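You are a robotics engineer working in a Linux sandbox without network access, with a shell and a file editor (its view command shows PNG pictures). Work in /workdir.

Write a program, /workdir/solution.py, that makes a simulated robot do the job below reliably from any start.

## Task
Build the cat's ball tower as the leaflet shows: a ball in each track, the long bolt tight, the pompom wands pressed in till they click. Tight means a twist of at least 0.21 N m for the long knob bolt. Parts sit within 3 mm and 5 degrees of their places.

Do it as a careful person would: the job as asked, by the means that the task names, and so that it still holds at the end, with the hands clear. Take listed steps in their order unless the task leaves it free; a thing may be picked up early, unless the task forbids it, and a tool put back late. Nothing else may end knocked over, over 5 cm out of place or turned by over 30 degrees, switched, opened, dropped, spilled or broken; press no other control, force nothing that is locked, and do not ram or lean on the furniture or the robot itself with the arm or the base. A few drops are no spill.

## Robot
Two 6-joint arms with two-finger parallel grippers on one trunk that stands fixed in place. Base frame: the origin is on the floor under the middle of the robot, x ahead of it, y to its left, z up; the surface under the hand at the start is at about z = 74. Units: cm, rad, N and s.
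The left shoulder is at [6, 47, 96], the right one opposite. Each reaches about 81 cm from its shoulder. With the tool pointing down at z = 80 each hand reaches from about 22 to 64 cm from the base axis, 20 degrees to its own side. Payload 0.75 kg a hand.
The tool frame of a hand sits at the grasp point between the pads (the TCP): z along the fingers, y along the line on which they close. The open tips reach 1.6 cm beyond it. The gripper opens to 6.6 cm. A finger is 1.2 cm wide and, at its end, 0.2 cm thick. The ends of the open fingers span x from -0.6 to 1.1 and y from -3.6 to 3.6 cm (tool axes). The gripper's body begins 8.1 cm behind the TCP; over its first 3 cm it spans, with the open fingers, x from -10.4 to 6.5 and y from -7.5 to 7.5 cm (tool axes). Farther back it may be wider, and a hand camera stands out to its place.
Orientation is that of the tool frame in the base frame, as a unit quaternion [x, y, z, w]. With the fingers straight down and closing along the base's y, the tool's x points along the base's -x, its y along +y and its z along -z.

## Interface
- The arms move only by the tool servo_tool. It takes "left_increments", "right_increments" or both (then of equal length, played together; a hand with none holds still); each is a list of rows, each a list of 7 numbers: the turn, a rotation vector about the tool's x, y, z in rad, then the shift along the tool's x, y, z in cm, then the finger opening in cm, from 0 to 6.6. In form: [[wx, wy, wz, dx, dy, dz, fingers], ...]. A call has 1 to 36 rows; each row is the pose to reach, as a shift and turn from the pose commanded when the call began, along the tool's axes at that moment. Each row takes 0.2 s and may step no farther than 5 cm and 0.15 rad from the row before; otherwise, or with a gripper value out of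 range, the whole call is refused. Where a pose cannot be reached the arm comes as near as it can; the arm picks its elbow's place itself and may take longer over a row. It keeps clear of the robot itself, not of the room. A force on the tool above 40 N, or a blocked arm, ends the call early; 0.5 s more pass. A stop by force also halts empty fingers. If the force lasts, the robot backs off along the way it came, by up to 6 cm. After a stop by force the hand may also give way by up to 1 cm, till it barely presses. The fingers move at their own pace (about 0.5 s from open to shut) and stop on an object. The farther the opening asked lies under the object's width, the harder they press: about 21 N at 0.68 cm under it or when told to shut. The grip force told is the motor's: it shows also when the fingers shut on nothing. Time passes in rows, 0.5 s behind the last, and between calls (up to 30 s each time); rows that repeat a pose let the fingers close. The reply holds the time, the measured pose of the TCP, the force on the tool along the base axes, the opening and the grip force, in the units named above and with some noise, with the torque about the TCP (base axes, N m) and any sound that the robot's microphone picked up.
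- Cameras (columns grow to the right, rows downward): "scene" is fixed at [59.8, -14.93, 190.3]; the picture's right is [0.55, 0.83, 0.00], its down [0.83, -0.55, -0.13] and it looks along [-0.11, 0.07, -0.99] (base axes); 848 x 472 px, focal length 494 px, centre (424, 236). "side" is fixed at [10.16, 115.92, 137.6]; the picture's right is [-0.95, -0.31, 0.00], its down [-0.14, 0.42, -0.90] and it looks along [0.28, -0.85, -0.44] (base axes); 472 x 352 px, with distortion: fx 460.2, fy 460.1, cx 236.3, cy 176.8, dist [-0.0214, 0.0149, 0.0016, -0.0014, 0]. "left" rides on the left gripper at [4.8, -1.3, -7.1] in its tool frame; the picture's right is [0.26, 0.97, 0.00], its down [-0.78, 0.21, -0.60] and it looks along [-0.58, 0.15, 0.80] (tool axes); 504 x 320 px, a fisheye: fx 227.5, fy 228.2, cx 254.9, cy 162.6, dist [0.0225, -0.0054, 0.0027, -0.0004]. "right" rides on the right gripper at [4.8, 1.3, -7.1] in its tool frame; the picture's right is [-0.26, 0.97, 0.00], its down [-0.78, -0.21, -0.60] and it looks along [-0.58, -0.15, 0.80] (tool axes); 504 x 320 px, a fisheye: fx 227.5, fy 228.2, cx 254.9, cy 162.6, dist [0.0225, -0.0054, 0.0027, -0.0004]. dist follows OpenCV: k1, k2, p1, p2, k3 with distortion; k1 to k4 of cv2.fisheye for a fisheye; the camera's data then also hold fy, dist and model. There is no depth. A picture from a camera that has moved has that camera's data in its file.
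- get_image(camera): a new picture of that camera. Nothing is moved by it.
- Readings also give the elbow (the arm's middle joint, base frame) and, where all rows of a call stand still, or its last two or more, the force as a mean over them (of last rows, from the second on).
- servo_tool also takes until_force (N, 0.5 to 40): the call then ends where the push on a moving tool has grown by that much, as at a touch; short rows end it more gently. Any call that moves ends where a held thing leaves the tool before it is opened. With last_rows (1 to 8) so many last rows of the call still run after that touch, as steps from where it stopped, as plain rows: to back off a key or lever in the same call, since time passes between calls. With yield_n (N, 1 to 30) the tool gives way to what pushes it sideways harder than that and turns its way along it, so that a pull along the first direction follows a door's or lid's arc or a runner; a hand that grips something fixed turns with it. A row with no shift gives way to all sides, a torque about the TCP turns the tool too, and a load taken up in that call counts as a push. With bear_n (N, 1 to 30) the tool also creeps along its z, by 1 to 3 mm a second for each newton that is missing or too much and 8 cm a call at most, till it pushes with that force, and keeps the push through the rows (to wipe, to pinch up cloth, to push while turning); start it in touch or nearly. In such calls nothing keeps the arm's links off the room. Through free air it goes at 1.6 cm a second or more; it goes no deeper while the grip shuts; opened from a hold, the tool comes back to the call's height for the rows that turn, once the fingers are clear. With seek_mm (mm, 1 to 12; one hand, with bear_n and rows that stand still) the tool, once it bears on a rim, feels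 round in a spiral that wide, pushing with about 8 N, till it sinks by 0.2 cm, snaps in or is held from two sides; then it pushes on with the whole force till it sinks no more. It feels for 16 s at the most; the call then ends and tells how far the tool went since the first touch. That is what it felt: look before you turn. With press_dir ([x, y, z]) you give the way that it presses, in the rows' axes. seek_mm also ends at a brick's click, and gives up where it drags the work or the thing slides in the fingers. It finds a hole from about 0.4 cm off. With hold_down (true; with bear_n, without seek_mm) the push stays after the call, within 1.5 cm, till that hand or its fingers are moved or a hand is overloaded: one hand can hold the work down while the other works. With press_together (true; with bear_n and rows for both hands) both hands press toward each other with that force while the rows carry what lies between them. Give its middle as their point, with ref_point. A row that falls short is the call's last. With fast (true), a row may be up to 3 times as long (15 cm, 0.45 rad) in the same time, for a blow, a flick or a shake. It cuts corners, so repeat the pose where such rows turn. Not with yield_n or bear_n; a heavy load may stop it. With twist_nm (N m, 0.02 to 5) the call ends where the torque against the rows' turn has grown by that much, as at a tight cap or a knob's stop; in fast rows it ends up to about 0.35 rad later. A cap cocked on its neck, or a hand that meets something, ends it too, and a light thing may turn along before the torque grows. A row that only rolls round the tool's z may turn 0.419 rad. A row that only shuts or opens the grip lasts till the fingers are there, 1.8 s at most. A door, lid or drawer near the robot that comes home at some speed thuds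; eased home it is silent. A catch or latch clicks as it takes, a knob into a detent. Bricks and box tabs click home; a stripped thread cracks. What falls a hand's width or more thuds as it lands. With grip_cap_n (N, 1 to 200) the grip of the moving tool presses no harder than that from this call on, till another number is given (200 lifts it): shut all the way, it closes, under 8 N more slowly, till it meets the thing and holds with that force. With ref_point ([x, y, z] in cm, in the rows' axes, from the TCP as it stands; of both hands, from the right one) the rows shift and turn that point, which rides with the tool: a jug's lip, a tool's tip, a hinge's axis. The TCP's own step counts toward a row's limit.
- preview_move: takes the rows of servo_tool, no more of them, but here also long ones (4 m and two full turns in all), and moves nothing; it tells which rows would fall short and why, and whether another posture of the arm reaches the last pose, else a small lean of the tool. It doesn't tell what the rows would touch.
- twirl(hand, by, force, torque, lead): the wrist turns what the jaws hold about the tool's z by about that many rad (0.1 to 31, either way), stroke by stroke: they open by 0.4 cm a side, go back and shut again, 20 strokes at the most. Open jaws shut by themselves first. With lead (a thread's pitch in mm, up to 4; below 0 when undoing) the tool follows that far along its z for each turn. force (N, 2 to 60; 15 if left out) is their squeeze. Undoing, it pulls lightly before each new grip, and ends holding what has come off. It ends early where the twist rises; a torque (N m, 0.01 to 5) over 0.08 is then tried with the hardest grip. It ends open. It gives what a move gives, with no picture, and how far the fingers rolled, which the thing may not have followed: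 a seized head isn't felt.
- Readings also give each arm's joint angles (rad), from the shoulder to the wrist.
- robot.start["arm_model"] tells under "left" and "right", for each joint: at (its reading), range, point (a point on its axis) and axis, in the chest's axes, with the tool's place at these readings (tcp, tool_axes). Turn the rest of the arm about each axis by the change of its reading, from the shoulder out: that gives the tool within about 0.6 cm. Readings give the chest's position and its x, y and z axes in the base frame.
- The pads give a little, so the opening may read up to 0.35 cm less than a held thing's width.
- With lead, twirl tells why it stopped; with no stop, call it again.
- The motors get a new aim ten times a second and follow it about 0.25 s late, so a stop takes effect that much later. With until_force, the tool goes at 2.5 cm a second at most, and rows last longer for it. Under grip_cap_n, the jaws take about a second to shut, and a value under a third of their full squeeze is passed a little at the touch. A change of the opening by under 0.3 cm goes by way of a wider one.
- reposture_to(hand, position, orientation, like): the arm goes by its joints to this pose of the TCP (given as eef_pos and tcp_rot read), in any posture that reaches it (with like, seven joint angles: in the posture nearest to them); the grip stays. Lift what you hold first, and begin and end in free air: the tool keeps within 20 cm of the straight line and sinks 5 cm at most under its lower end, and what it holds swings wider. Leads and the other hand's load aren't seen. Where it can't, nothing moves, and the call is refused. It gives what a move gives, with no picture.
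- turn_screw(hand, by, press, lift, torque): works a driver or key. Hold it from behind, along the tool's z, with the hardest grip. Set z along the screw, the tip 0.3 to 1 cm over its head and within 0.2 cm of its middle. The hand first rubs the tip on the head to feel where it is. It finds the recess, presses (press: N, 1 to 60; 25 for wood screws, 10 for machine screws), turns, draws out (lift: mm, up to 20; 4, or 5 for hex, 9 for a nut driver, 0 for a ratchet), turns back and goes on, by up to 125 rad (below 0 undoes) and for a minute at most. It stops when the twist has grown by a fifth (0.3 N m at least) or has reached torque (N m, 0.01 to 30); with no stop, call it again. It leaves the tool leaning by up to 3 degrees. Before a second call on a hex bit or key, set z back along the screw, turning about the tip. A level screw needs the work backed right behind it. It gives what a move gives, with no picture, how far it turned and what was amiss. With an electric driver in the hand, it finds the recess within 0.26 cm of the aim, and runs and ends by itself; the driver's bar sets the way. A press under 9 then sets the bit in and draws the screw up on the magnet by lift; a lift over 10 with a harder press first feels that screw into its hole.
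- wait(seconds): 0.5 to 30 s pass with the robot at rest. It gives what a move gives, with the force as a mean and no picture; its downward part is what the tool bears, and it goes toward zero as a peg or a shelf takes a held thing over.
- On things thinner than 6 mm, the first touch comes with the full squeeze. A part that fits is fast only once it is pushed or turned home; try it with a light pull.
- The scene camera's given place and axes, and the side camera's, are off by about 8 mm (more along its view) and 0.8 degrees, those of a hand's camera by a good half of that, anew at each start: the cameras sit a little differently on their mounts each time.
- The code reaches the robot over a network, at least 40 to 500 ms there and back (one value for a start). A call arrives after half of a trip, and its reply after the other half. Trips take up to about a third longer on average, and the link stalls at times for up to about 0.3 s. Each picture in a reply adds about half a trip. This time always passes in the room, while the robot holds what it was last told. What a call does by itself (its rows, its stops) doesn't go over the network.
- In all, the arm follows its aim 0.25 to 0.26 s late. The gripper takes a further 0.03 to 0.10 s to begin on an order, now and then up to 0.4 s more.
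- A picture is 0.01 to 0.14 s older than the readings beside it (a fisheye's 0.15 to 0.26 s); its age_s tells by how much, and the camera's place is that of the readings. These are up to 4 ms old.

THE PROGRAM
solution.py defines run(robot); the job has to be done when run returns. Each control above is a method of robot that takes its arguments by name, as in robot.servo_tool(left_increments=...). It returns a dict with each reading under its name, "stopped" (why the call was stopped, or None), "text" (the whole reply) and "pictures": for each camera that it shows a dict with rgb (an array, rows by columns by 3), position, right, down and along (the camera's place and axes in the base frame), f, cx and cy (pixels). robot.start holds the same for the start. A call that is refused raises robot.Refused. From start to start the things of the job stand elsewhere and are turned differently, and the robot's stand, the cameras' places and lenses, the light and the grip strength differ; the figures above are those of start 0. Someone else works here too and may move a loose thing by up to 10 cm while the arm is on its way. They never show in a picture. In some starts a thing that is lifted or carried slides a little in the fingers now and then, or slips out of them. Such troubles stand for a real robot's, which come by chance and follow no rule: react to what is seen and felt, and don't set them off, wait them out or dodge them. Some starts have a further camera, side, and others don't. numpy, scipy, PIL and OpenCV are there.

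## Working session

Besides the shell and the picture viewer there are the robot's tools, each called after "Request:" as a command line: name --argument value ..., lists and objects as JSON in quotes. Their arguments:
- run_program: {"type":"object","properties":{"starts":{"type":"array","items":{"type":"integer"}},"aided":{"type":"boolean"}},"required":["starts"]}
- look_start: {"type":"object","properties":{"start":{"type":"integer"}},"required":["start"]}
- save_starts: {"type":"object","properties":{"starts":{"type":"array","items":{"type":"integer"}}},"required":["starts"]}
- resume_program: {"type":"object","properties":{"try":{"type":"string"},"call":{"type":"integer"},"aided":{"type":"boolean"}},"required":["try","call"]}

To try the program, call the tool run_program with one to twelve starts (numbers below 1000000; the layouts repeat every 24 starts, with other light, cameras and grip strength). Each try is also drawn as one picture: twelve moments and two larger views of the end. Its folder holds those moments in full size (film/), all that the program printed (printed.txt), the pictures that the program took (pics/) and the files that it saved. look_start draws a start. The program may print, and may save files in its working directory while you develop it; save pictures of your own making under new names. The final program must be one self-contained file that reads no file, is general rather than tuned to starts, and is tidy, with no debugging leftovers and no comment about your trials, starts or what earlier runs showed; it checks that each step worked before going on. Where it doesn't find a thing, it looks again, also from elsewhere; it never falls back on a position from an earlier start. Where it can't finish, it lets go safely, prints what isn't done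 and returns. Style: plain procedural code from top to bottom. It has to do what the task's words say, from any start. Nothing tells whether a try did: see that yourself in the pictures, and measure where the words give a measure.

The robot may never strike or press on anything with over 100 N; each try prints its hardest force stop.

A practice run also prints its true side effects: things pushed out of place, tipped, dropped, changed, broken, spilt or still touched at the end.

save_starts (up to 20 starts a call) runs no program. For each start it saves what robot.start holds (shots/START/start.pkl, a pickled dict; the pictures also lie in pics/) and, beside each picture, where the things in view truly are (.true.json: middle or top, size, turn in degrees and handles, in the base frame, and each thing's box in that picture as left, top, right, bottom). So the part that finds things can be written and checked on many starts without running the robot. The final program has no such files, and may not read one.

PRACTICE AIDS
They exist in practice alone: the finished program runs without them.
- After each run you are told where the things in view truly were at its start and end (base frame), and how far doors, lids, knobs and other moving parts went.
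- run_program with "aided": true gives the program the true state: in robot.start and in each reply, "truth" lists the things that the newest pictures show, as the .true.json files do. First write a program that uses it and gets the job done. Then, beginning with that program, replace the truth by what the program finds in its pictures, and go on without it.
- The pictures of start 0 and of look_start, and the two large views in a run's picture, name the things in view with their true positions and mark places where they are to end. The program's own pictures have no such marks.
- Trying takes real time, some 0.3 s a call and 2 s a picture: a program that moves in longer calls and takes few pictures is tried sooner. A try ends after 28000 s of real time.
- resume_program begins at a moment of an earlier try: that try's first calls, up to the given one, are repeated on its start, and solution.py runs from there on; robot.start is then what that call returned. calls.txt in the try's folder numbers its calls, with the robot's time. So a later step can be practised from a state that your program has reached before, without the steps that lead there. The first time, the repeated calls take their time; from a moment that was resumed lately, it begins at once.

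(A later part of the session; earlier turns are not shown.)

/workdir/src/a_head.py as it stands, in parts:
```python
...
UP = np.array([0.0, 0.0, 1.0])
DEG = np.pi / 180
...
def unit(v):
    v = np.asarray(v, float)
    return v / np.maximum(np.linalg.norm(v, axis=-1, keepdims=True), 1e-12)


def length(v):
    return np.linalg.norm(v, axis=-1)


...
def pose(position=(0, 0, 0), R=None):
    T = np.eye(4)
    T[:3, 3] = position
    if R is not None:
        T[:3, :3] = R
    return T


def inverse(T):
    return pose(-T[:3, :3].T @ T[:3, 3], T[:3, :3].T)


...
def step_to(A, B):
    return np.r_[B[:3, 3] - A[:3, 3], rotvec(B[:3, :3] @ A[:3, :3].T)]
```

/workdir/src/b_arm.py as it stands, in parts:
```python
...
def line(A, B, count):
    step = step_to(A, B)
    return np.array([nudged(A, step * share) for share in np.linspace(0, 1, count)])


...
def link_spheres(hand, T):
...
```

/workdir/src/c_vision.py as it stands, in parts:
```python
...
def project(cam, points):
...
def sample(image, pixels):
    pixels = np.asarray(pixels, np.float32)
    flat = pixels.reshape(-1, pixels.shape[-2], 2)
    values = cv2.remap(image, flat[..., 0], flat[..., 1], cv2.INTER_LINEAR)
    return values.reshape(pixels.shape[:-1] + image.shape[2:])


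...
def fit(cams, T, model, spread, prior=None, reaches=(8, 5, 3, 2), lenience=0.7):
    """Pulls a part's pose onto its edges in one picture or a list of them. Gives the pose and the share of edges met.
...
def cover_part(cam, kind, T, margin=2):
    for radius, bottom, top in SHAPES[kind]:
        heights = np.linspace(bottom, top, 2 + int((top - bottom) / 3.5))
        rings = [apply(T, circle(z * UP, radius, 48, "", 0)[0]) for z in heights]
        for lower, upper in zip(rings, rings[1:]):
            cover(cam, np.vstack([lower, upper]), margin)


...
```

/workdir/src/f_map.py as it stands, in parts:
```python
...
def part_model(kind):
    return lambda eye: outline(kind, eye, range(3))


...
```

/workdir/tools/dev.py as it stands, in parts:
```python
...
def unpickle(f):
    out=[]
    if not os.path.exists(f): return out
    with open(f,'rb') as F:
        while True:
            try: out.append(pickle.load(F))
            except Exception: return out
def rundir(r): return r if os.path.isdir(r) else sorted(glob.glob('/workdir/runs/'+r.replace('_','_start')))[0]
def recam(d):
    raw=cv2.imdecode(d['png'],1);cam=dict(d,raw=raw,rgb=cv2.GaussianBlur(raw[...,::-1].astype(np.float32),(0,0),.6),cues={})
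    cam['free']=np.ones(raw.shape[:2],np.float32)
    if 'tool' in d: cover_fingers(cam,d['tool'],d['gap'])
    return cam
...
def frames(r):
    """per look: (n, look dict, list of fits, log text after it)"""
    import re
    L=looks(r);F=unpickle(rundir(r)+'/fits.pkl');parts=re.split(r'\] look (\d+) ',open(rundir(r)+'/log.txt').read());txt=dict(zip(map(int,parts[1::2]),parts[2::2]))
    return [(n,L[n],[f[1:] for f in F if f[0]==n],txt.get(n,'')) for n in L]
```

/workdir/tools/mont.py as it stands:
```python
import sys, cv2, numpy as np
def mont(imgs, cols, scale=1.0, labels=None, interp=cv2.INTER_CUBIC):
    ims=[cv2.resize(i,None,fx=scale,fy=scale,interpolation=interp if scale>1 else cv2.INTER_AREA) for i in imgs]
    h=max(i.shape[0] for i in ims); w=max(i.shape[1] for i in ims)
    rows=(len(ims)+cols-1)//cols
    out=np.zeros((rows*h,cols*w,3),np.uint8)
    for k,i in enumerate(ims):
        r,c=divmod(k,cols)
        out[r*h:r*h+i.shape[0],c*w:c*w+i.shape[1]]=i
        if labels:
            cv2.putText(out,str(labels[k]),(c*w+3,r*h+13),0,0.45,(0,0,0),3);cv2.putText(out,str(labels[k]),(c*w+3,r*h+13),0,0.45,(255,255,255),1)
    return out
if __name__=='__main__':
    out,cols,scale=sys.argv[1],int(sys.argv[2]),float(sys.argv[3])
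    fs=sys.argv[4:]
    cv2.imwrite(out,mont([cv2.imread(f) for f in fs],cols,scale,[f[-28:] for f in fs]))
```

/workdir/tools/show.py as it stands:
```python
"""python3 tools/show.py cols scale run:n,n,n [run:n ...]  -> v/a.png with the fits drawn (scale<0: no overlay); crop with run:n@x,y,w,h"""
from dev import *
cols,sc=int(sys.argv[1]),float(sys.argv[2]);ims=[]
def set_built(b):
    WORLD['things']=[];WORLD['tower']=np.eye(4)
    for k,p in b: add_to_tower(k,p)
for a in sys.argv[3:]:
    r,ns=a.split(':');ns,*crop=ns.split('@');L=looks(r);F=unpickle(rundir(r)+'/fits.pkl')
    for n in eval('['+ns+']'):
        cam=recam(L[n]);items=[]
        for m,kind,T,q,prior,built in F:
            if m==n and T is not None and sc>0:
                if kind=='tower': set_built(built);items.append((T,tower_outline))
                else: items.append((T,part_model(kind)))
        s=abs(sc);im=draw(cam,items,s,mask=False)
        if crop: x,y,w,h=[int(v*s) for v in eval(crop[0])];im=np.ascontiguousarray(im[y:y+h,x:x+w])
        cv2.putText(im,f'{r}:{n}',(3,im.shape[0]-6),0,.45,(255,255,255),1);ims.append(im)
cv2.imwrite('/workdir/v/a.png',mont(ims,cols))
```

```bash
cd /workdir && for s in 1 2 4 16; do echo == $s; grep "heard\|STATE\|threaded\|TROUBLE\|seat\|pushed\|stopped" runs/011_start$s/log.txt | awk '/pushed/{if(p++>1)next} !/pushed/{p=0} {print}' | cut -c1-125 | sed -n '/STATE 1/,/STATE 5/p'; done
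```

```text
== 1
[46 86s] STATE 1
[79 144s] threaded roof 0
[85 151s] seat roof [-0.21  0.17  0.09] 0.28 0.16 0.95
[85 151s] STATE 2
[89 169s]   !! servo_tool {'stopped': 'stopped in row 17 (right hand): the arm was blocked (forearm on something outside); th
[89 169s] TROUBLE the arm was stopped on its way
[145 241s] threaded wand 1
[146 244s]   !! servo_tool {'heard': 'snap'}
[146 244s]    pushed wand foot [2.48 4.26 3.54] axis [-1.16  0.3 ] yaw -59.52 F [-6.3 -6.2  7. ]
[147 246s]    pushed wand foot [2.6  4.34 3.51] axis [-1.45 -0.14] yaw -59.68 F [ 9.  10.1 15.6]
[156 268s] seat wand [-0.42 -0.27  0.37] 0.04 1.87 0.58
[156 268s] STATE 3
[185 312s] threaded wand 0
[186 315s]   !! servo_tool {'heard': 'snap'}
[186 315s]    pushed wand foot [ 2.56 -4.42  3.57] axis [-2.42 -0.38] yaw -32.51 F [-10.4  -7.4   7.9]
[187 317s]    pushed wand foot [ 2.62 -4.39  3.55] axis [-2.6  -0.52] yaw -32.73 F [ 3.5  4.8 16.1]
[196 338s] seat wand [-0.45 -0.27  0.44] 0.03 1.39 0.77
[196 338s] STATE 4
[351 511s] TROUBLE the wand does not go into its place
[394 563s]   !! servo_tool {'heard': 'snap'}
[434 609s] TROUBLE the tower is not where it was
[439 623s]   !! servo_tool {'heard': 'pop'}
[444 636s] TROUBLE the tower is not where it was
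[448 646s] seat wand [-0.08  0.12  0.06] 0.15 0.45 0.11
[451 654s] TROUBLE the wand is not where it was seen
[455 666s] TROUBLE the wand is not where it was seen
[460 685s]   !! servo_tool {'heard': 'pop'}
[461 685s] TROUBLE the wand is not where it was seen
[461 685s] STATE end
== 2
[70 125s] STATE 1
[101 176s] threaded roof 0
[107 184s] seat roof [0.05 0.   0.09] 0.1 0.31 0.94
[107 184s] STATE 2
[134 232s] threaded wand 0
[135 234s]   !! servo_tool {'heard': 'snap'}
[135 234s]    pushed wand foot [2.48 4.35 3.44] axis [ 0.37 -1.45] yaw -9.61 F [ 1.1 -1.6 10. ]
[136 236s]    pushed wand foot [2.5  4.37 3.43] axis [ 0.14 -1.56] yaw -9.5 F [ 3.8  1.3 15.3]
[145 255s] seat wand [-0.07 -0.54  0.4 ] 0.16 1.96 0.64
[145 255s] STATE 3
[175 298s] threaded wand 0
[176 301s]   !! servo_tool {'heard': 'snap'}
[176 301s]    pushed wand foot [ 2.49 -4.38  3.5 ] axis [-1.17  0.27] yaw 18.92 F [-4.4 -3.5  8.3]
[177 303s]    pushed wand foot [ 2.58 -4.38  3.48] axis [-1.54  0.29] yaw 18.91 F [-1.2 -0.5 15.4]
[186 321s] seat wand [-0.59 -0.01  0.53] 0.13 1.07 0.63
[186 321s] STATE 4
[218 372s] threaded wand 0
[219 375s]   !! servo_tool {'heard': 'snap'}
[219 375s]    pushed wand foot [-5.   -0.06  3.53] axis [-0.61  0.59] yaw 49.89 F [-0.8  1.7  9.5]
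[220 377s]    pushed wand foot [-4.9  -0.04  3.5 ] axis [-1.25  0.53] yaw 50.38 F [ 1.8  0.3 13.6]
[229 394s] seat wand [-0.24  0.18  0.2 ] 0.14 0.6 0.67
[229 394s] STATE 5
== 4
[73 114s] STATE 1
[86 138s] TROUBLE a part slipped out of the fingers
[123 184s] threaded roof 0
[129 190s] seat roof [0.07 0.01 0.07] 0.1 0.32 0.92
[129 190s] STATE 2
[174 248s] threaded wand 0
[175 251s]   !! servo_tool {'heard': 'snap'}
[175 251s]    pushed wand foot [2.57 4.68 3.53] axis [-3.77 -3.49] yaw 59.07 F [-0.1 -1.3 11.7]
[176 252s]    pushed wand foot [2.67 4.8  3.5 ] axis [-3.73 -3.88] yaw 58.33 F [-1.7 -2.9 13.8]
[185 267s] seat wand [-0.11 -0.18  0.08] 0.06 0.56 0.44
[185 267s] TROUBLE the wand does not sit in its place
[191 280s] seat wand [-0.07 -0.01  0.1 ] 0.03 0.75 0.39
[204 297s] TROUBLE the tower is not where it was
[211 320s]   !! servo_tool {'heard': 'pop'}
[214 325s] seat wand [ 0.01 -0.04  0.91] 0.73 0.55 0.15
[250 368s] TROUBLE the tower is not where it was
[255 384s] TROUBLE the tower is not where it was
[265 412s] TROUBLE the tower is not where it was
[269 420s] seat wand [-0.05  0.26  0.98] 0.85 2.17 0.21
[271 426s] TROUBLE the wand is not where it was seen
[271 426s] STATE end
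== 16
[66 110s] STATE 1
[100 160s] threaded roof 0
[106 167s] seat roof [-0.11  0.03  0.09] 0.15 0.24 0.84
[106 167s] STATE 2
[142 217s] threaded wand 0
[143 219s]   !! servo_tool {'heard': 'snap'}
[143 219s]    pushed wand foot [2.49 4.36 3.47] axis [-0.85 -0.17] yaw -18.42 F [1.8 1.2 7.8]
[144 221s]    pushed wand foot [2.56 4.42 3.46] axis [-1.25 -0.35] yaw -18.59 F [-4.5 -3.6 11. ]
[153 241s] seat wand [-0.34 -0.25  0.38] 0.04 1.42 0.62
[153 241s] STATE 3
[186 286s] threaded wand 0
[187 289s]   !! servo_tool {'heard': 'snap'}
[187 289s]    pushed wand foot [ 2.58 -4.38  3.61] axis [-1.71  0.67] yaw -21.09 F [1.  1.2 8.8]
[188 291s]    pushed wand foot [ 2.68 -4.36  3.61] axis [-2.08  0.64] yaw -20.84 F [ 1.8  1.6 13.4]
[197 310s] seat wand [-0.45  0.07  0.44] 0.05 1.4 0.74
[197 310s] STATE 4
[269 396s] threaded wand 2
[270 399s]   !! servo_tool {'heard': 'snap'}
[270 399s]    pushed wand foot [-5.05 -0.15  3.39] axis [0.87 0.53] yaw -49.53 F [-5.2 -0.6 10.3]
[271 401s]    pushed wand foot [-5.04 -0.14  3.39] axis [0.71 0.3 ] yaw -49.48 F [ 7.5  2.9 14.8]
[280 418s] seat wand [-0.14  0.07  0.12] 0.18 0.18 0.69
[280 418s] STATE 5
```

```bash
cd /workdir && sed -n '/STATE 2/,/gap wand/p' runs/011_start1/log.txt | grep -v "trim\|fit" | cut -c1-330 | head -12; for s in 1 16; do sed -n '/STATE 4/,/TROUBLE\|STATE 5/p' runs/011_start$s/log.txt | grep "fit wand\|fit tower\|part wand\|look\|gap" | awk '/look/{printf "\n%s ",$4} /fit/{printf "%s %s ",$4,$6} /part|gap/{$1=$2=""; printf "%s",$0}' | head -22; done
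```

```text
[85 151s] STATE 2
[85 151s] route left 94 -0.59
[86 158s] route right 0 -0.69
[88 162s] look 29 scene
[88 162s] survey {'base': [], 'wide': [], 'narrow': [90], 'roof': [], 'ball': [91, 90, 84], 'wand': [88, 85, 83], 'bolt': [85], 'post': [93, 93, 93, 93, 93, 93, 93, 93, 91]} 0
[88 162s] pick wand right [ 40.71 -53.39  76.53] 4.56 lean 38.0 z 0.55 
[88 162s] route right 0 -0.31
[89 169s]   !! servo_tool {'stopped': 'stopped in row 17 (right hand): the arm was blocked (forearm on something outside); the commanded pose is now the measured one', 'the right forearm leant on something, up to 39 N': ''}
[89 169s] TROUBLE the arm was stopped on its way
[89 169s] route right 89 -0.4
[91 173s] look 30 scene
[91 173s] survey {'base': [], 'wide': [], 'narrow': [90], 'roof': [], 'ball': [91, 90, 85], 'wand': [85, 83, 89], 'bolt': [85], 'post': [93, 93, 93, 93, 93, 93, 93, 93, 91]} 0

54 tower 0.76 
55 wand 0.7 wand 0.7 
56 wand 0.71 
57 wand 0.79   gap wand 1.43
58 wand 0.73 
59 wand 0.79 tower 0.69   part wand foot [-4.47 1.36 8.45] axis [-0.83 -0.71] yaw -8.63 F [2.3 1.8 4.7]
60 wand 0.78 tower 0.71   part wand foot [-4.86 -0.17 4.66] axis [-0.2 -0.14] yaw -9.16 F [12.4 14.7 0.8]
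61 wand 0.81 tower 0.74   part wand foot [-4.88 0.11 4.71] axis [-0.69 -0.87] yaw -10.51 F [7.5 8. 1. ]
62 wand 0.8 tower 0.73   part wand foot [-5.01 -0.11 6.04] axis [-0.73 -0.62] yaw -10.14 F [-1. -1.9 -6.3]
63 wand 0.73 tower 0.73   part wand foot [-5.02 -0.24 4.51] axis [0.98 0.51] yaw -9.15 F [-12.3 -13.5 1.9]
64 wand 0.68 tower 0.73   part wand foot [-5.09 -0.51 3.84] axis [-0.26 -0.86] yaw -6.47 F [-3.2 -5.1 3.9]
65 wand 0.73 tower 0.7   part wand foot [-5.11 -0.53 5.41] axis [ 0.95 -0.25] yaw -7.45 F [-0.6 -0.2 -7. ]
66 wand 0.8 tower 0.75   part wand foot [-4.88 -0.04 4.77] axis [0.2 0.26] yaw -11.39 F [-12.6 -15.8 -1.1]
67 wand 0.76 tower 0.73   part wand foot [-4.99 -0.13 4.64] axis [-1.3 0.45] yaw -9.94 F [-11.2 -11.4 6.6]
68 wand 0.83 tower 0.74   part wand foot [-5. -0.07 6.4 ] axis [-1.04 1.03] yaw -11.88 F [-0.8 -1.6 -6.7]
69 wand 0.74 tower 0.75   part wand foot [-4.73 0.03 5.01] axis [0.16 0.34] yaw -9.5 F [2.9 4.2 4.3]
70 wand 0.79 tower 0.75   part wand foot [-4.77 0.34 4.68] axis [0.78 0.37] yaw -10.23 F [ -9.4 -10. 8. ]
71 wand 0.73 tower 0.79   part wand foot [-4.85 0.18 6.34] axis [1.55 0.85] yaw -9.6 F [-0.5 -1.7 -6.6]
72 wand 0.76 tower 0.76   part wand foot [-4.95 -0. 5.03] axis [-0.62 -0.09] yaw -9.26 F [14.9 15.7 -1.7]
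73 wand 0.76 tower 0.77   part wand foot [-5.16 -0.06 4.68] axis [-2.06 -1.67] yaw -9.15 F [11.1 13.3 1.1]
74 wand 0.81 tower 0.76   part wand foot [-5.21 -0.04 6.34] axis [-1.49 -1.27] yaw -11.05 F [-1. -1.8 -6.7]

54 tower 0.79 
55 wand 0.8 wand 0.8 
56 wand 0.86 
57 wand 0.74   gap wand 1.44
58 wand 0.7 
59 wand 0.76 tower 0.61   part wand foot [-5.26 0.61 9.03] axis [ 0.02 -0.64] yaw -50.16 F [ 0.9 -0.1 3.9]
60 wand 0.75 tower 0.69   part wand foot [-5.09 0.54 5.57] axis [1.06 1.16] yaw -55.42 F [-1.8 -0.1 2.1]
61 wand 0.74 tower 0.71   part wand foot [-5. 0.06 4.96] axis [0.02 0.59] yaw -49.91 F [-11.4 -4.6 0.7]
62 wand 0.59 tower 0.66   part wand foot [-4.92 0.16 3.91] axis [ -4.54 -14.35] yaw -48.13 F [-8.6 -3.6 1.7]
63 wand 0.68 tower 0.68   part wand foot [-4.99 -0.02 5.85] axis [-1.94 -4.34] yaw -51.27 F [-1.9 -0.3 -6.1]
64 wand 0.74 tower 0.68   part wand foot [-5.06 -0.03 4.7 ] axis [2.62 5.51] yaw -50.14 F [-11.8 -6.8 0. ]
65 wand 0.75 tower 0.67   part wand foot [-4.78 0.01 5.16] axis [ 0.06 -0.46] yaw -49.68 F [12.5 5. -3.3]
66 wand 0.77 tower 0.64   part wand foot [-4.97 -0.12 4.07] axis [-2.56 0.19] yaw -49.13 F [10.3 3.7 -1.6]
67 wand 0.77 tower 0.67   part wand foot [-5.16 -0.03 5.88] axis [-2.04 0.37] yaw -50.53 F [-1.4 -0.5 -5.8]
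68 wand 0.77 tower 0.68   part wand foot [-5.06 0.03 4.68] axis [0.23 0.56] yaw -50.37 F [-11. -3.8 1.9]
69 wand 0.59 tower 0.62   part wand foot [-5.1 -0.12 3.77] axis [0.89 0.6 ] yaw -49.26 F [4.5 1.3 2.4]
70 wand 0.5 tower 0.65   part wand foot [-5.01 -0.07 3.33] axis [0.75 0.33] yaw -49.75 F [ 1.9 0. -1. ]
71 tower 0.71 wand 0.69 wand 0.65 
```

```bash
cd /workdir && sed -n '/STATE 4/,/TROUBLE\|STATE 5/p' runs/011_start1/log.txt | grep "lower\|placing" | head -5 | cut -c1-200; sed -n '/STATE 4/,/TROUBLE\|STATE 5/p' runs/011_start16/log.txt | grep "lower\|placing" | cut -c1-200; cat > tools/t.py <<'E'
from dev import *
M={m[0]:m for m in unpickle(rundir('011_1')+'/moves.pkl')}
r=M[89][4];print({k:v for k,v in r.items() if k.startswith('right')})
T=pose(r['right_eef_pos'],Rotation.from_quat(r['right_tcp_rot']).as_matrix());print(link_spheres('right',T)[6:],T[:3,3]-20*T[:3,2])
for c in range(222,240):
    if c in M:
        r=M[c][4];q=np.array(r['right_joint angles']);print(c,q.round(3).tolist(),r['right_eef_pos'],r['right_contact_force'])
E
python3 tools/t.py; python3 tools/show.py 2 1.2 011_1:61,64 011_16:62,66
```

```text
[209 362s] placing 0.59
[227 386s] lower 2.2/8.6 1.6/8.7 1.2/9.1 1.4/10.0 0.7/8.8 0.4/8.8 0.9/8.9 1.0/9.0 0.5/9.1 0.8/9.1 0.5/8.7 1.0/8.8 0.9/8.7 1.1/8.7 0.6/8.7
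[245 404s] lower 2.4/7.1 1.0/7.6 1.1/7.5 1.3/7.4 1.1/3.7 0.2/3.5 2.3/4.0 2.3/1.5 0.3/1.9 0.7/1.6 1.1/1.7 0.7/0.8 0.7/0.7 0.6/0.3
[265 424s] lower 1.4/9.7 0.9/9.4 0.5/8.5 1.0/8.6 1.0/8.5 1.0/8.4 0.5/8.9 1.9/8.6 1.5/8.5 0.9/8.5 1.5/8.6 0.3/8.7 0.6/8.6 0.6/8.4 0.1/8.5 0.2/8.5
[288 447s] lower 2.1/12.1 1.3/9.0 1.2/9.1 0.9/9.1 0.6/9.1 0.7/9.1 2.6/8.8 2.6/8.8 2.2/8.7 1.3/9.0 2.7/9.2 0.8/9.0 0.2/8.9 0.9/8.8 1.4/8.8 1.5/8.8 1.2/8.8 0.9/9.0
[210 332s] placing 1.19
[229 359s] lower 0.6/11.6 0.5/11.1 0.9/10.9 0.5/8.5 0.5/7.8 0.6/7.7 1.6/4.0 0.9/4.0 0.6/3.8 1.8/4.3 0.4/2.9 0.8/1.7 1.1/0.3
[253 382s] lower 2.2/13.6 0.4/12.9 0.9/12.5 0.5/12.0 0.3/12.0 0.9/11.4 0.8/11.0 0.7/9.8 0.8/9.6 0.4/7.2 0.3/7.0 0.2/5.2 0.7/5.3 0.5/4.6 0.7/4.3 0.9/4.2 0.6/4.3 0.4/3.5
[268 396s] lower 1.7/8.8 0.3/8.9 0.4/7.9 2.6/8.3 0.4/7.6 0.2/7.3 0.2/6.2 0.9/4.1 1.2/2.2 1.4/1.4 0.5/-0.1
{'right_eef_pos': [39.2, -55.78, 87.82], 'right_tcp_rot': [-0.556, 0.772, 0.218, 0.216], 'right_contact_force': [-1.1, 1.7, -0.6], 'right_wrist_torque': [-0.11, -0.18, -0.15], 'right_finger_gap': 6.61, 'right_grasp_force': 0.0, 'right_joint angles': [-0.574, 0.288, 0.0, 1.972, 0.602, 1.232, -2.131], 'right_elbow': [17.87, -54.71, 123.11], "right joints allow a turn about the tool's z of": [5.061, -0.873]}
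[[ 17.94 -54.73 123.11   4.3 ]
 [ 21.18 -56.83 119.93   4.3 ]
 [ 24.42 -58.92 116.75   4.3 ]
 [ 27.66 -61.02 113.57   4.3 ]
 [ 30.9  -63.12 110.39   4.3 ]
 [ 34.14 -65.22 107.21   4.3 ]] [ 37.38 -67.32 104.05]
222 [0.841, 0.806, 0.0, 1.075, -0.044, 0.85, 0.106] [48.08, -0.97, 85.05] [6.8, 7.8, -1.0]
223 [0.841, 0.806, 0.0, 1.077, -0.044, 0.848, 0.106] [48.06, -0.99, 85.01] [10.6, 10.6, 1.7]
224 [0.841, 0.805, 0.0, 1.079, -0.045, 0.843, 0.106] [48.08, -0.97, 85.01] [11.0, 10.6, 2.6]
225 [0.841, 0.805, 0.0, 1.082, -0.047, 0.84, 0.106] [48.08, -0.96, 85.0] [11.3, 11.1, 4.2]
226 [0.843, 0.803, 0.0, 1.086, -0.049, 0.834, 0.106] [48.08, -0.95, 85.0] [12.1, 11.9, 3.3]
227 [0.843, 0.799, 0.0, 1.091, -0.049, 0.831, 0.108] [48.03, -0.99, 85.0] [7.5, 8.0, 1.0]
229 [0.843, 0.789, 0.0, 1.059, -0.045, 0.894, 0.101] [47.85, -1.1, 86.32] [-1.0, -1.9, -6.3]
231 [0.84, 0.822, 0.0, 1.038, -0.037, 0.906, 0.093] [47.86, -1.13, 84.94] [-12.3, -13.5, 1.9]
233 [0.84, 0.827, 0.0, 1.026, -0.031, 0.908, 0.094] [48.0, -0.94, 84.99] [-11.3, -13.4, 1.5]
234 [0.84, 0.829, 0.0, 1.026, -0.033, 0.908, 0.112] [48.03, -0.95, 84.98] [-8.2, -8.8, 2.5]
235 [0.84, 0.829, 0.0, 1.025, -0.033, 0.909, 0.113] [48.05, -0.94, 84.97] [-12.4, -13.8, 1.5]
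236 [0.84, 0.836, 0.0, 1.021, -0.026, 0.918, 0.101] [47.86, -0.95, 84.61] [-12.9, -13.4, -0.4]
237 [0.84, 0.838, 0.0, 1.019, -0.028, 0.913, 0.101] [47.95, -0.91, 84.58] [-3.6, -4.0, 2.4]
238 [0.84, 0.838, 0.0, 1.021, -0.028, 0.901, 0.099] [48.08, -0.78, 84.63] [1.9, 3.9, 2.9]
239 [0.84, 0.84, 0.0, 1.021, -0.028, 0.92, 0.105] [47.82, -1.06, 84.39] [-3.3, -3.2, 2.9]
```

View /workdir/v/a.png

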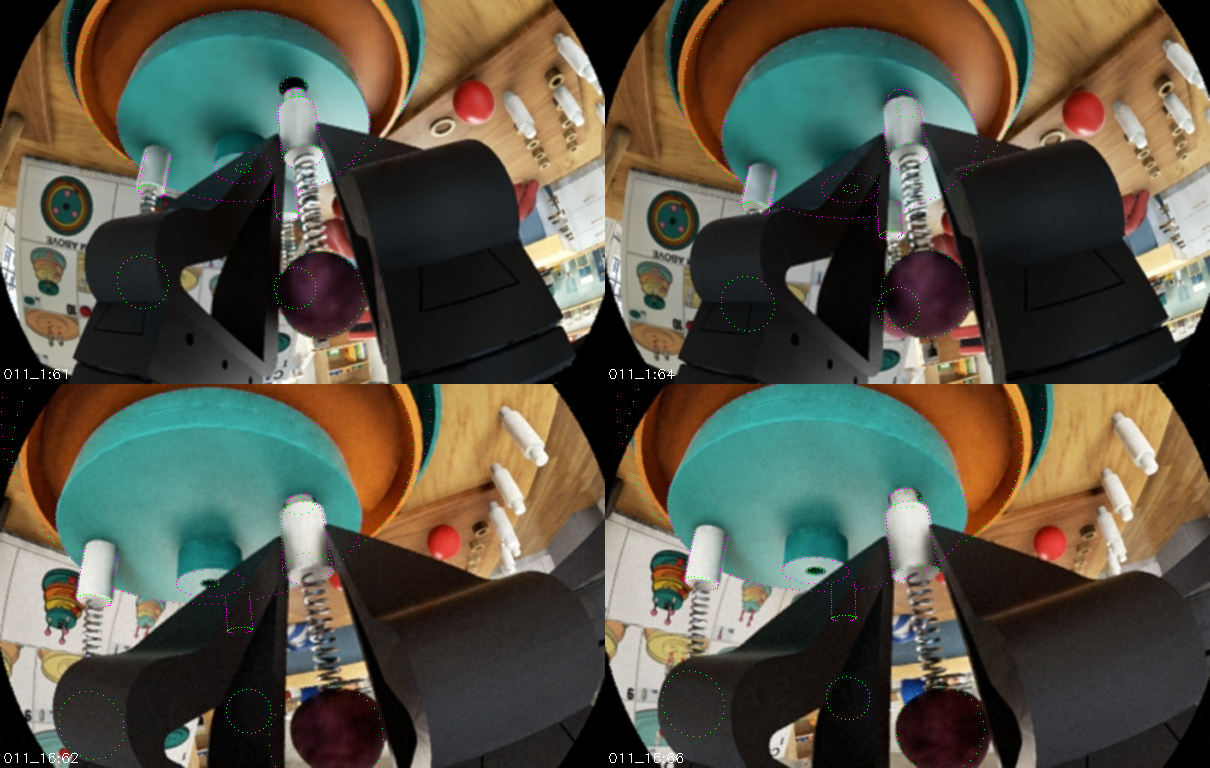

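```bash
cd /workdir && cat > tools/t.py <<'E'
from dev import *
V=[]
for r in ('011_2','011_16','011_1'):
    for n,L,F,txt in frames(r):
        if 'seat wand' in txt and L['hand']=='right' and n<90 and 'TROUBLE' not in txt:
            cam=recam(L);tw=[f for f in F if f[0]=='tower'][0];w=[f for f in F if f[0]=='wand'][0]
            roof=tw[1]@[p for k,p in tw[4] if k=='roof'][0];rel=inverse(roof)@w[3]
            view=dict(cam,free=cam['free'].copy());cover_part(view,'wand',w[3],5)
            for k,p in tw[4]:
                if k=='wand': cover_part(view,'wand',tw[1]@p,5)
            T,q=fit(view,roof,part_model('roof'),[1,1,1,.3*DEG,.3*DEG,3*DEG])
            print(r,n,round(q,2),step_to(roof,T)*[1,1,1,57,57,57]);V.append((cam,T@rel,T))
ims=[]
for cam,W,T in V:
    # side elevation in the vertical plane through the wand axis, facing the camera
    d=unit((W[:3,3]-cam['T'][:3,3])*[1,1,0]);s=np.cross(d,UP)
    u,z=np.meshgrid(np.arange(-2,2,.025),np.arange(9,-3,-.025));P=W[:3,3]+u[...,None]*s+z[...,None]*UP
    im=sample(cam['raw'].astype(np.float32),project(cam,P));im=np.clip(255*(im/255)**.7,0,255).astype(np.uint8).copy()
    for zz in range(-2,9): cv2.line(im,(0,int((9-zz)*40)),(8,int((9-zz)*40)),(0,255,255));cv2.putText(im,str(zz),(9,int((9-zz)*40)+4),0,.35,(0,255,255))
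    for uu in(-.8,.8): cv2.line(im,(int((2+uu)*40),340),(int((2+uu)*40),380),(0,0,255))
    ims.append(im);e=cam['T'][:3,3]-W[:3,3];print(length(e[:2]),e[2])
cv2.imwrite('v/a.png',mont(ims,9))
pickle.dump([({k:v for k,v in c.items() if k!='cues'},W,T) for c,W,T in V],open('/tmp/V.pkl','wb'))
E
python3 tools/t.py
```

```text
011_2 45 0.95 [ 0.    0.01 -0.    0.11 -0.07  0.02]
011_2 55 0.88 [-0.11 -0.08  0.11 -0.51  0.    0.  ]
011_2 65 0.93 [ 0.01  0.   -0.01 -0.07 -0.04 -0.11]
011_16 43 0.96 [ 0.01  0.01 -0.01 -0.2  -0.07 -0.17]
011_16 53 0.93 [ 0.   -0.   -0.   -0.    0.03 -0.01]
011_16 71 0.9 [ 0.01  0.04 -0.06 -0.27 -0.34  0.28]
011_1 43 0.88 [-0.   -0.    0.   -0.09 -0.03 -0.07]
011_1 53 0.86 [-0.   -0.01  0.    0.07  0.05 -0.12]
11.627385189150026 8.005304237490435
11.90773551803138 8.060371282471294
11.783188735885131 7.77405558897442
10.555330099430334 8.625992966637384
10.664985786991593 8.713890677261986
10.638508053526694 8.10079001075934
12.734154048415995 8.358767376680447
11.651826176548662 10.031248803225296
```

View /workdir/v/a.png

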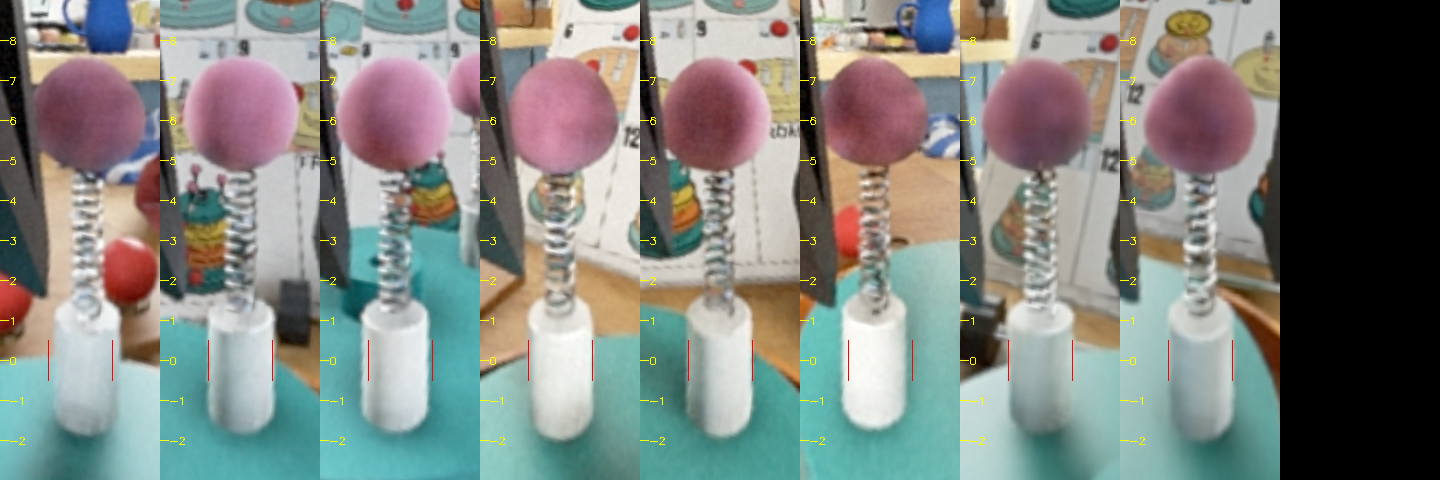

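```bash
cd /workdir && cat > tools/t.py <<'E'
from dev import *
seen=set()
for r in('011_5','011_13'):
  for m in unpickle(rundir(r)+'/moves.pkl'):
    for t in m[4].get('truth') or []:
        if (r,t['name']) not in seen and ('bolt' in t['name'] or 'wand' in t['name'] or r=='011_5'): seen.add((r,t['name']));print({k:v for k,v in t.items() if k!='box'})
E
python3 tools/t.py | cut -c1-250;  grep -v "trim\|route\|tilt\|survey" runs/011_start2/log.txt | sed -n '/STATE 5/,/STATE tighten/p' | uniq | cut -c1-140 | head -64
```

```text
{'name': 'ball tower base', 'centre': [50.0, -11.0, 75.4], 'size': [23.6, 23.6, 2.8], 'yaw': 88.0, 'tilt': 0, 'foot_top_z': [74.0, 76.8]}
{'name': 'wide ball track', 'centre': [51.5, 22.8, 75.9], 'size': [20.0, 20.0, 2.0], 'yaw': -90.0, 'tilt': 0, 'foot_top_z': [74.9, 76.9]}
{'name': 'narrow ball track', 'centre': [52.5, -54.1, 75.9], 'size': [17.2, 17.2, 2.0], 'yaw': -102.0, 'tilt': 0, 'foot_top_z': [74.9, 76.9]}
{'name': 'tower roof', 'centre': [36.5, -33.8, 76.7], 'size': [14.0, 14.0, 3.6], 'yaw': -90.0, 'tilt': 0, 'foot_top_z': [74.9, 78.5]}
{'name': 'tower post', 'centre': [48.8, 7.3, 77.3], 'size': [1.6, 1.6, 4.8], 'yaw': 122.0, 'tilt': 0, 'foot_top_z': [74.9, 79.7]}
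{'name': 'cat ball', 'centre': [61.1, 6.6, 76.7], 'size': [3.6, 3.6, 3.6], 'yaw': 13.0, 'tilt': 0, 'foot_top_z': [74.9, 78.5]}
{'name': 'long knob bolt', 'centre': [57.3, -34.4, 75.9], 'size': [3.2, 3.2, 19.5], 'yaw': -1.0, 'tilt': 86, 'foot_top_z': [73.5, 78.2]}
{'name': 'pompom wand', 'centre': [33.4, -60.2, 78.8], 'size': [2.8, 2.8, 9.7], 'yaw': 35.0, 'tilt': 0, 'foot_top_z': [74.0, 83.7]}
{'name': 'long knob bolt', 'centre': [63.8, -11.3, 75.0], 'size': [3.2, 3.2, 19.5], 'yaw': -3.0, 'tilt': 86, 'foot_top_z': [72.3, 77.7]}
{'name': 'pompom wand', 'centre': [48.0, -48.7, 79.7], 'size': [2.8, 2.8, 9.7], 'yaw': 83.0, 'tilt': 0, 'foot_top_z': [74.9, 84.6]}
[229 394s] STATE 5
[231 399s] look 66 scene
[231 399s]   fit tower q 0.81 [ 48.37 -14.83  76.67] axis [ 0.04 -0.02  1.  ] 
[231 399s] pick bolt right [ 64.27 -22.86  75.93] 12.28 lean 104.0 z -14.0 lying
[233 406s] look 67 right
[233 406s]   fit bolt q 0.66 [ 63.48 -23.49  75.78] axis [0.07 0.99 0.11] [-0.28  1.36 -0.14  2.25 -0.25  3.65]
[233 406s]   fit bolt q 0.66 [ 63.48 -23.49  75.78] axis [0.07 0.99 0.11] [-0.78 -0.64 -0.14  2.25 -0.25  3.65]
[233 406s]   fit bolt q 0.69 [ 63.62 -22.89  75.45] axis [0.09 1.   0.04] [ 0.12  0.53 -0.29 -2.02  0.2  -0.48]
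[233 406s]   fit bolt q 0.27 [ 67.52 -27.63  76.15] axis [0.49 0.87 0.08] [ 0.1   0.16  0.18  0.26 -0.17  0.34]
[235 410s] look 68 right
[235 410s]   fit bolt q 0.89 [ 64.35 -23.61  75.99] axis [0.09 0.99 0.06] [-0.28 -0.22  0.54  0.96 -0.09  0.25]
[235 410s]   fit bolt q 0.89 [ 64.35 -23.61  75.99] axis [0.09 0.99 0.06] [ 0.72 -0.72  0.54  0.96 -0.09  0.25]
[237 412s] look 69 right
[237 412s]   fit bolt q 0.76 [ 64.48 -23.67  75.86] axis [0.09 0.99 0.06] [ 0.14 -0.06 -0.13  0.14 -0.01 -0.09]
[239 415s] look 70 right
[239 415s]   fit bolt q 0.56 [ 64.57 -23.79  75.78] axis [0.09 0.99 0.06] [ 0.09 -0.12 -0.08 -0.13  0.01  0.15]
[242 420s] gap bolt 0.44
[244 422s] look 71 right
[244 422s]   fit bolt q 0.67 [ 64.66 -23.57  80.84] axis [0.05 0.99 0.14] [-0.03  0.23  0.15  4.88 -0.5   1.79]
[244 422s]   grip [-0.29  0.11 -3.21] [-1.    0.   -0.06]
[244 422s] placing 0.99
[248 443s] view [15.68 21.52 22.14]
[249 443s] look 72 left
[249 443s]   fit tower q 0.62 [ 47.96 -15.42  76.03] axis [-0.03 -0.01  1.  ] [-0.63  2.13 -0.77  0.54 -1.57 -3.  ]
[249 443s]   fit bolt q 0.28 [-1.82  0.25  1.97] axis [-1.    0.01 -0.03] [ 1.12  0.25  1.36  0.02  1.42 -0.37]
[249 443s] TROUBLE the bolt is not to be seen over the tower
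[253 461s] look 73 scene
[253 461s]   fit tower q 0.81 [ 48.47 -16.18  76.68] axis [ 0.04 -0.02  1.  ] 
[253 461s] placing 0.97
[256 481s] view [15.54 22.41 24.19]
[257 481s] look 74 left
[257 481s]   fit tower q 0.66 [ 47.82 -15.4   76.86] axis [-0.02 -0.01  1.  ] [-0.65  0.78  0.06  0.75 -1.31 -2.82]
[257 481s]   fit bolt q 0.37 [-1.67  0.02  0.81] axis [-1.    0.01 -0.03] [ 1.27  0.02  0.2   0.03  1.69 -0.46]
[257 481s]    part bolt foot [-0.36  0.5   7.92] axis [ 1.04 -0.66] yaw 30.58 F [-0.2 -1.1  2.2]
[258 487s] view [-6.45 33.36 22.05]
[259 487s] look 75 left
[259 487s]   fit tower q 0.63 [ 46.73 -17.39  77.94] axis [0.04 0.06 1.  ] [-1.74 -1.21  1.14 -3.25  2.18 -2.23]
[259 487s]   fit bolt q 0.3 [-1.67 -0.2   0.88] axis [-1.    0.   -0.02] [ 0.   -0.23  0.08 -0.01  0.14  0.26]
[259 487s]    part bolt foot [-0.46  0.35  7.82] axis [ 1.04 -0.73] yaw 30.66 F [-1.  -1.6  1. ]
[270 500s] lower 2.0/18.7 0.3/15.5 0.7/14.0 0.8/11.1 1.0/8.7 1.2/6.7 1.6/5.5 1.4/4.4 1.6/4.4 1.9/4.4 2.1/4.3
[271 500s] look 76 left
[271 500s]   fit tower q 0.63 [ 47.45 -16.41  76.73] axis [-0.  0.  1.] [ 0.04  0.   -0.   -0.   -0.    0.63]
[271 500s]   fit bolt q 0.65 [-1.6  -1.    0.43] axis [-1.   -0.01 -0.03] [ 0.06 -0.8  -0.46 -0.03 -0.29  1.06]
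[271 500s]    part bolt foot [-0.37 -0.05  4.98] axis [-1.14 -0.16] yaw 29.57 F [1.9 0.8 9.3]
[278 509s] lower 1.6/18.9 0.9/17.0 0.7/16.5 1.5/14.3 12.9/-20.0
[279 509s] look 77 left
[279 509s]   fit tower q 0.57 [ 46.77 -16.5   76.73] axis [-0. -0.  1.] [-0.64 -0.09  0.    0.   -0.    1.3 ]
[279 509s]   fit bolt q 0.09 [-1.6  -1.01  0.42] axis [-0.99 -0.08 -0.07] [ 0.   -0.01 -0.   -0.07 -2.12  3.56]
[279 509s] TROUBLE the bolt is not to be seen over the tower
[283 524s] look 78 scene
[283 524s]   fit tower q 0.66 [ 47.45 -16.96  76.75] axis [-0.   -0.01  1.  ] 
[283 524s] set down bolt 0.8
[289 539s] look 79 scene
[289 539s]   fit tower q 0.64 [ 47.58 -16.88  77.15] axis [-0.02 -0.02  1.  ] 
[291 544s] look 80 right
[291 544s]   fit tower q 0.67 [ 47.38 -16.46  76.75] axis [ 0.01 -0.01  1.  ] [-0.2   0.42 -0.05  0.66  0.68  2.68]
[291 544s]   fit knob q 0.09 [ 47.69 -16.74  95.21] axis [ 0. -0.  1.] [-0.01  0.02  1.05  0.    0.    0.  ]
[291 544s]   knob score 0.21 [ 0.32 -0.48  0.8 ]
[291 544s] pick bolt right [ 47.4  -32.9   75.94] 1.84 lean 80.0 z -3.0 lying
[293 548s] look 81 right
[293 548s]   fit bolt q 0.83 [ 47.31 -32.5   76.97] axis [0.95 0.32 0.08] [ 0.16  0.4   1.03  0.22 -0.86  3.4 ]
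[293 548s]   fit bolt q 0.83 [ 47.31 -32.5   76.97] axis [0.95 0.32 0.08] [-0.09  0.4   1.03  0.22 -0.86  3.4 ]
[295 551s] look 82 right
[295 551s]   fit bolt q 0.75 [ 47.34 -32.5   76.86] axis [0.94 0.32 0.09] [ 0.03  0.   -0.1   0.09 -0.28  0.48]
```

```bash
cd /workdir && grep -v "trim\|route\|tilt\|survey" runs/011_start2/log.txt | sed -n '/look 82/,/STATE tighten/p' | uniq | cut -c1-140 | grep -v "fit tower"; python3 tools/show.py 3 1.1 011_2:70,71,72,75,76,77
```

```text
[295 551s] look 82 right
[295 551s]   fit bolt q 0.75 [ 47.34 -32.5   76.86] axis [0.94 0.32 0.09] [ 0.03  0.   -0.1   0.09 -0.28  0.48]
[297 553s] look 83 right
[297 553s]   fit bolt q 0.63 [ 47.26 -32.49  76.87] axis [0.94 0.33 0.09] [-0.08  0.    0.01  0.1  -0.3   0.46]
[299 556s] gap bolt 0.48
[301 559s] look 84 right
[301 559s]   fit bolt q 0.56 [ 47.05 -32.37  81.68] axis [0.93 0.32 0.17] [-0.05 -0.01  0.09  1.52 -4.37 -0.01]
[301 559s]   grip [-0.33  0.   -2.98] [-0.97  0.   -0.26]
[301 559s] placing 0.9
[304 578s] view [12.45 21.96 20.7 ]
[305 578s] look 85 left
[305 578s]   fit bolt q 0.46 [-2.11  0.09  0.4 ] axis [-0.99  0.03 -0.17] [ 0.43  0.08  0.38  0.46  5.2  -1.72]
[305 578s]    part bolt foot [-1.23  0.97  8.59] axis [ 4.34 -2.66] yaw 10.04 F [-1.7 -2.7  2.4]
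[307 588s]   !! servo_tool {'left hand out of reach, approached as far as the arm can': "row 3 (row 3: the arm would meet the robot's body; 
[307 588s] view [-27.57  15.14  21.42]
[308 588s] look 86 left
[308 588s]   fit bolt q 0.49 [-2.07  0.19  0.38] axis [-0.99  0.02 -0.16] [ 0.04  0.11 -0.02 -0.07  0.32  0.49]
[308 588s]    part bolt foot [-1.18  1.29  8.4 ] axis [ 4.34 -3.24] yaw 10.12 F [-1.  -1.9  1.2]
[317 599s] lower 2.0/18.4 0.9/16.3 0.9/14.7 1.1/12.1 1.7/8.2 2.3/6.8 2.1/5.7 0.5/2.3 2.1/-1.4
[318 599s] look 87 left
[318 599s]   fit bolt q 0.57 [-1.99 -1.02 -0.28] axis [-0.99  0.01 -0.17] [ 0.08 -1.21 -0.66 -0.16 -0.49  0.89]
[318 599s]    part bolt foot [-1.16 -0.37  4.47] axis [-0.81  0.4 ] yaw 9.9 F [-0.2 -1.6  2.1]
[327 610s] lower 1.7/17.0 1.8/14.8 1.3/13.1 0.6/10.7 0.5/8.9 0.3/7.6 0.8/7.3 2.0/0.7 0.8/-0.9
[328 610s] look 88 left
[328 610s]   fit bolt q 0.48 [-2.01 -0.81 -0.17] axis [-0.99  0.03 -0.16] [-0.02  0.21  0.11  0.28  0.84 -1.57]
[328 610s]    part bolt foot [-0.27 -0.07  0.92] axis [2.17 0.08] yaw 9.72 F [-1.  -3.5  2.7]
[332 616s] look 89 left
[332 616s]   fit knob q 0.14 [ 47.53 -17.06  95.76] axis [-0. -0.  1.] [-0.01 -0.01  0.94  0.   -0.   -0.  ]
[332 616s]   knob score 0.37 [0.4  0.32 1.1 ]
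[332 616s] TROUBLE the bolt does not sit in its place
[333 618s]   !! servo_tool {'left hand out of reach, approached as far as the arm can': "row 1 (row 1: the arm would meet the robot's body; 
[336 622s]   !! servo_tool {'left hand out of reach, approached as far as the arm can': 'row 2 (row 2: the arm would meet the other arm; sho
[338 628s] look 90 scene
[339 631s]   !! servo_tool {'left hand out of reach, approached as far as the arm can': 'row 3 (row 3: joint 2 at its end (1 is at the shoul
[341 634s] look 91 right
[341 634s]   fit knob q 0.43 [ 48.56 -16.18  94.03] axis [-0. -0.  1.] [ 0.09 -0.16 -0.03  0.   -0.    0.  ]
[341 634s]   knob score 1.02 [-0.08 -0.4   0.2 ]
[341 634s] STATE tighten
```

View /workdir/v/a.png

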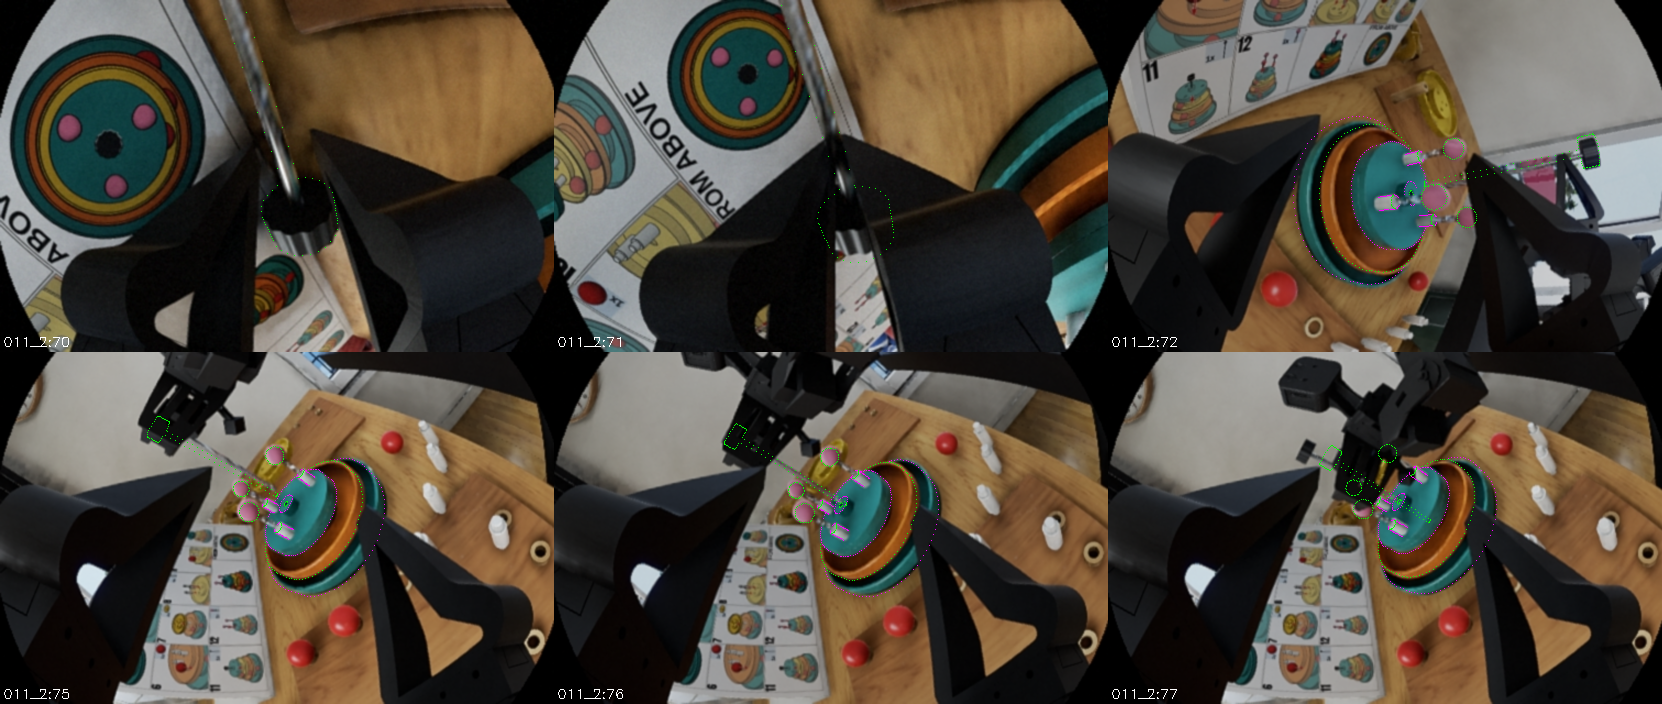

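```bash
cd /workdir && grep -v "trim\|route\|tilt\|survey" runs/011_start2/log.txt | sed -n '/STATE tighten/,/Traceback/p' | uniq | cut -c1-230 | grep -v "fit tower" | head -24; python3 tools/show.py 3 1.1 011_2:85,86,87,88,89,91,93,94,97
```

```text
[341 634s] STATE tighten
[342 636s]   !! servo_tool {'left hand out of reach, approached as far as the arm can': 'row 1 (row 1: joint 2 at its end (1 is at the shoulder); short by 3.9 cm and 0.14 rad)'}
[344 640s] look 92 scene
[344 640s] strokes 2.1 0.0 90.0
[346 645s] look 93 right
[346 645s]   fit knob q 0.27 [ 48.43 -16.01  93.29] axis [-0. -0.  1.] [-0.02 -0.07 -0.85  0.   -0.    0.  ]
[346 645s]   knob score 1.0 [ 0.08 -0.48  0.05]
[346 645s] TROUBLE the bolt's knob is not to be seen
[347 647s]   !! servo_tool {'left hand out of reach, approached as far as the arm can': 'row 1 (row 1: joint 2 at its end (1 is at the shoulder); short by 4.0 cm and 0.14 rad)'}
[349 649s]   !! servo_tool {'left hand out of reach, approached as far as the arm can': 'row 1 (row 1: joint 2 at its end (1 is at the shoulder); short by 1.3 cm and 0.017 rad)'}
[351 653s] look 94 scene
[351 653s] strokes 2.1 0.0 90.0
[353 658s] look 95 right
[353 658s]   fit knob q 0.32 [ 48.41 -15.93  93.47] axis [0. 0. 1.] [-0.   -0.02 -0.66 -0.    0.    0.  ]
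[353 658s]   knob score 0.88 [ 0.08 -0.48  0.2 ]
[353 658s] TROUBLE the bolt's knob is not to be seen
[354 660s]   !! servo_tool {'left hand out of reach, approached as far as the arm can': 'row 1 (row 1: joint 2 at its end (1 is at the shoulder); short by 4.1 cm and 0.14 rad)'}
[356 662s]   !! servo_tool {'left hand out of reach, approached as far as the arm can': 'row 1 (row 1: joint 2 at its end (1 is at the shoulder); short by 2.4 cm and 0.035 rad)'}
[358 666s] look 96 scene
[358 666s] strokes 2.1 0.0 90.0
[360 671s] look 97 right
[360 671s]   fit knob q 0.36 [ 48.37 -15.88  93.12] axis [ 0. -0.  1.] [ 0.05 -0.02 -1.03  0.    0.    0.  ]
[360 671s]   knob score 0.89 [ 0.16 -0.48 -0.1 ]
[362 675s] look 98 right
```

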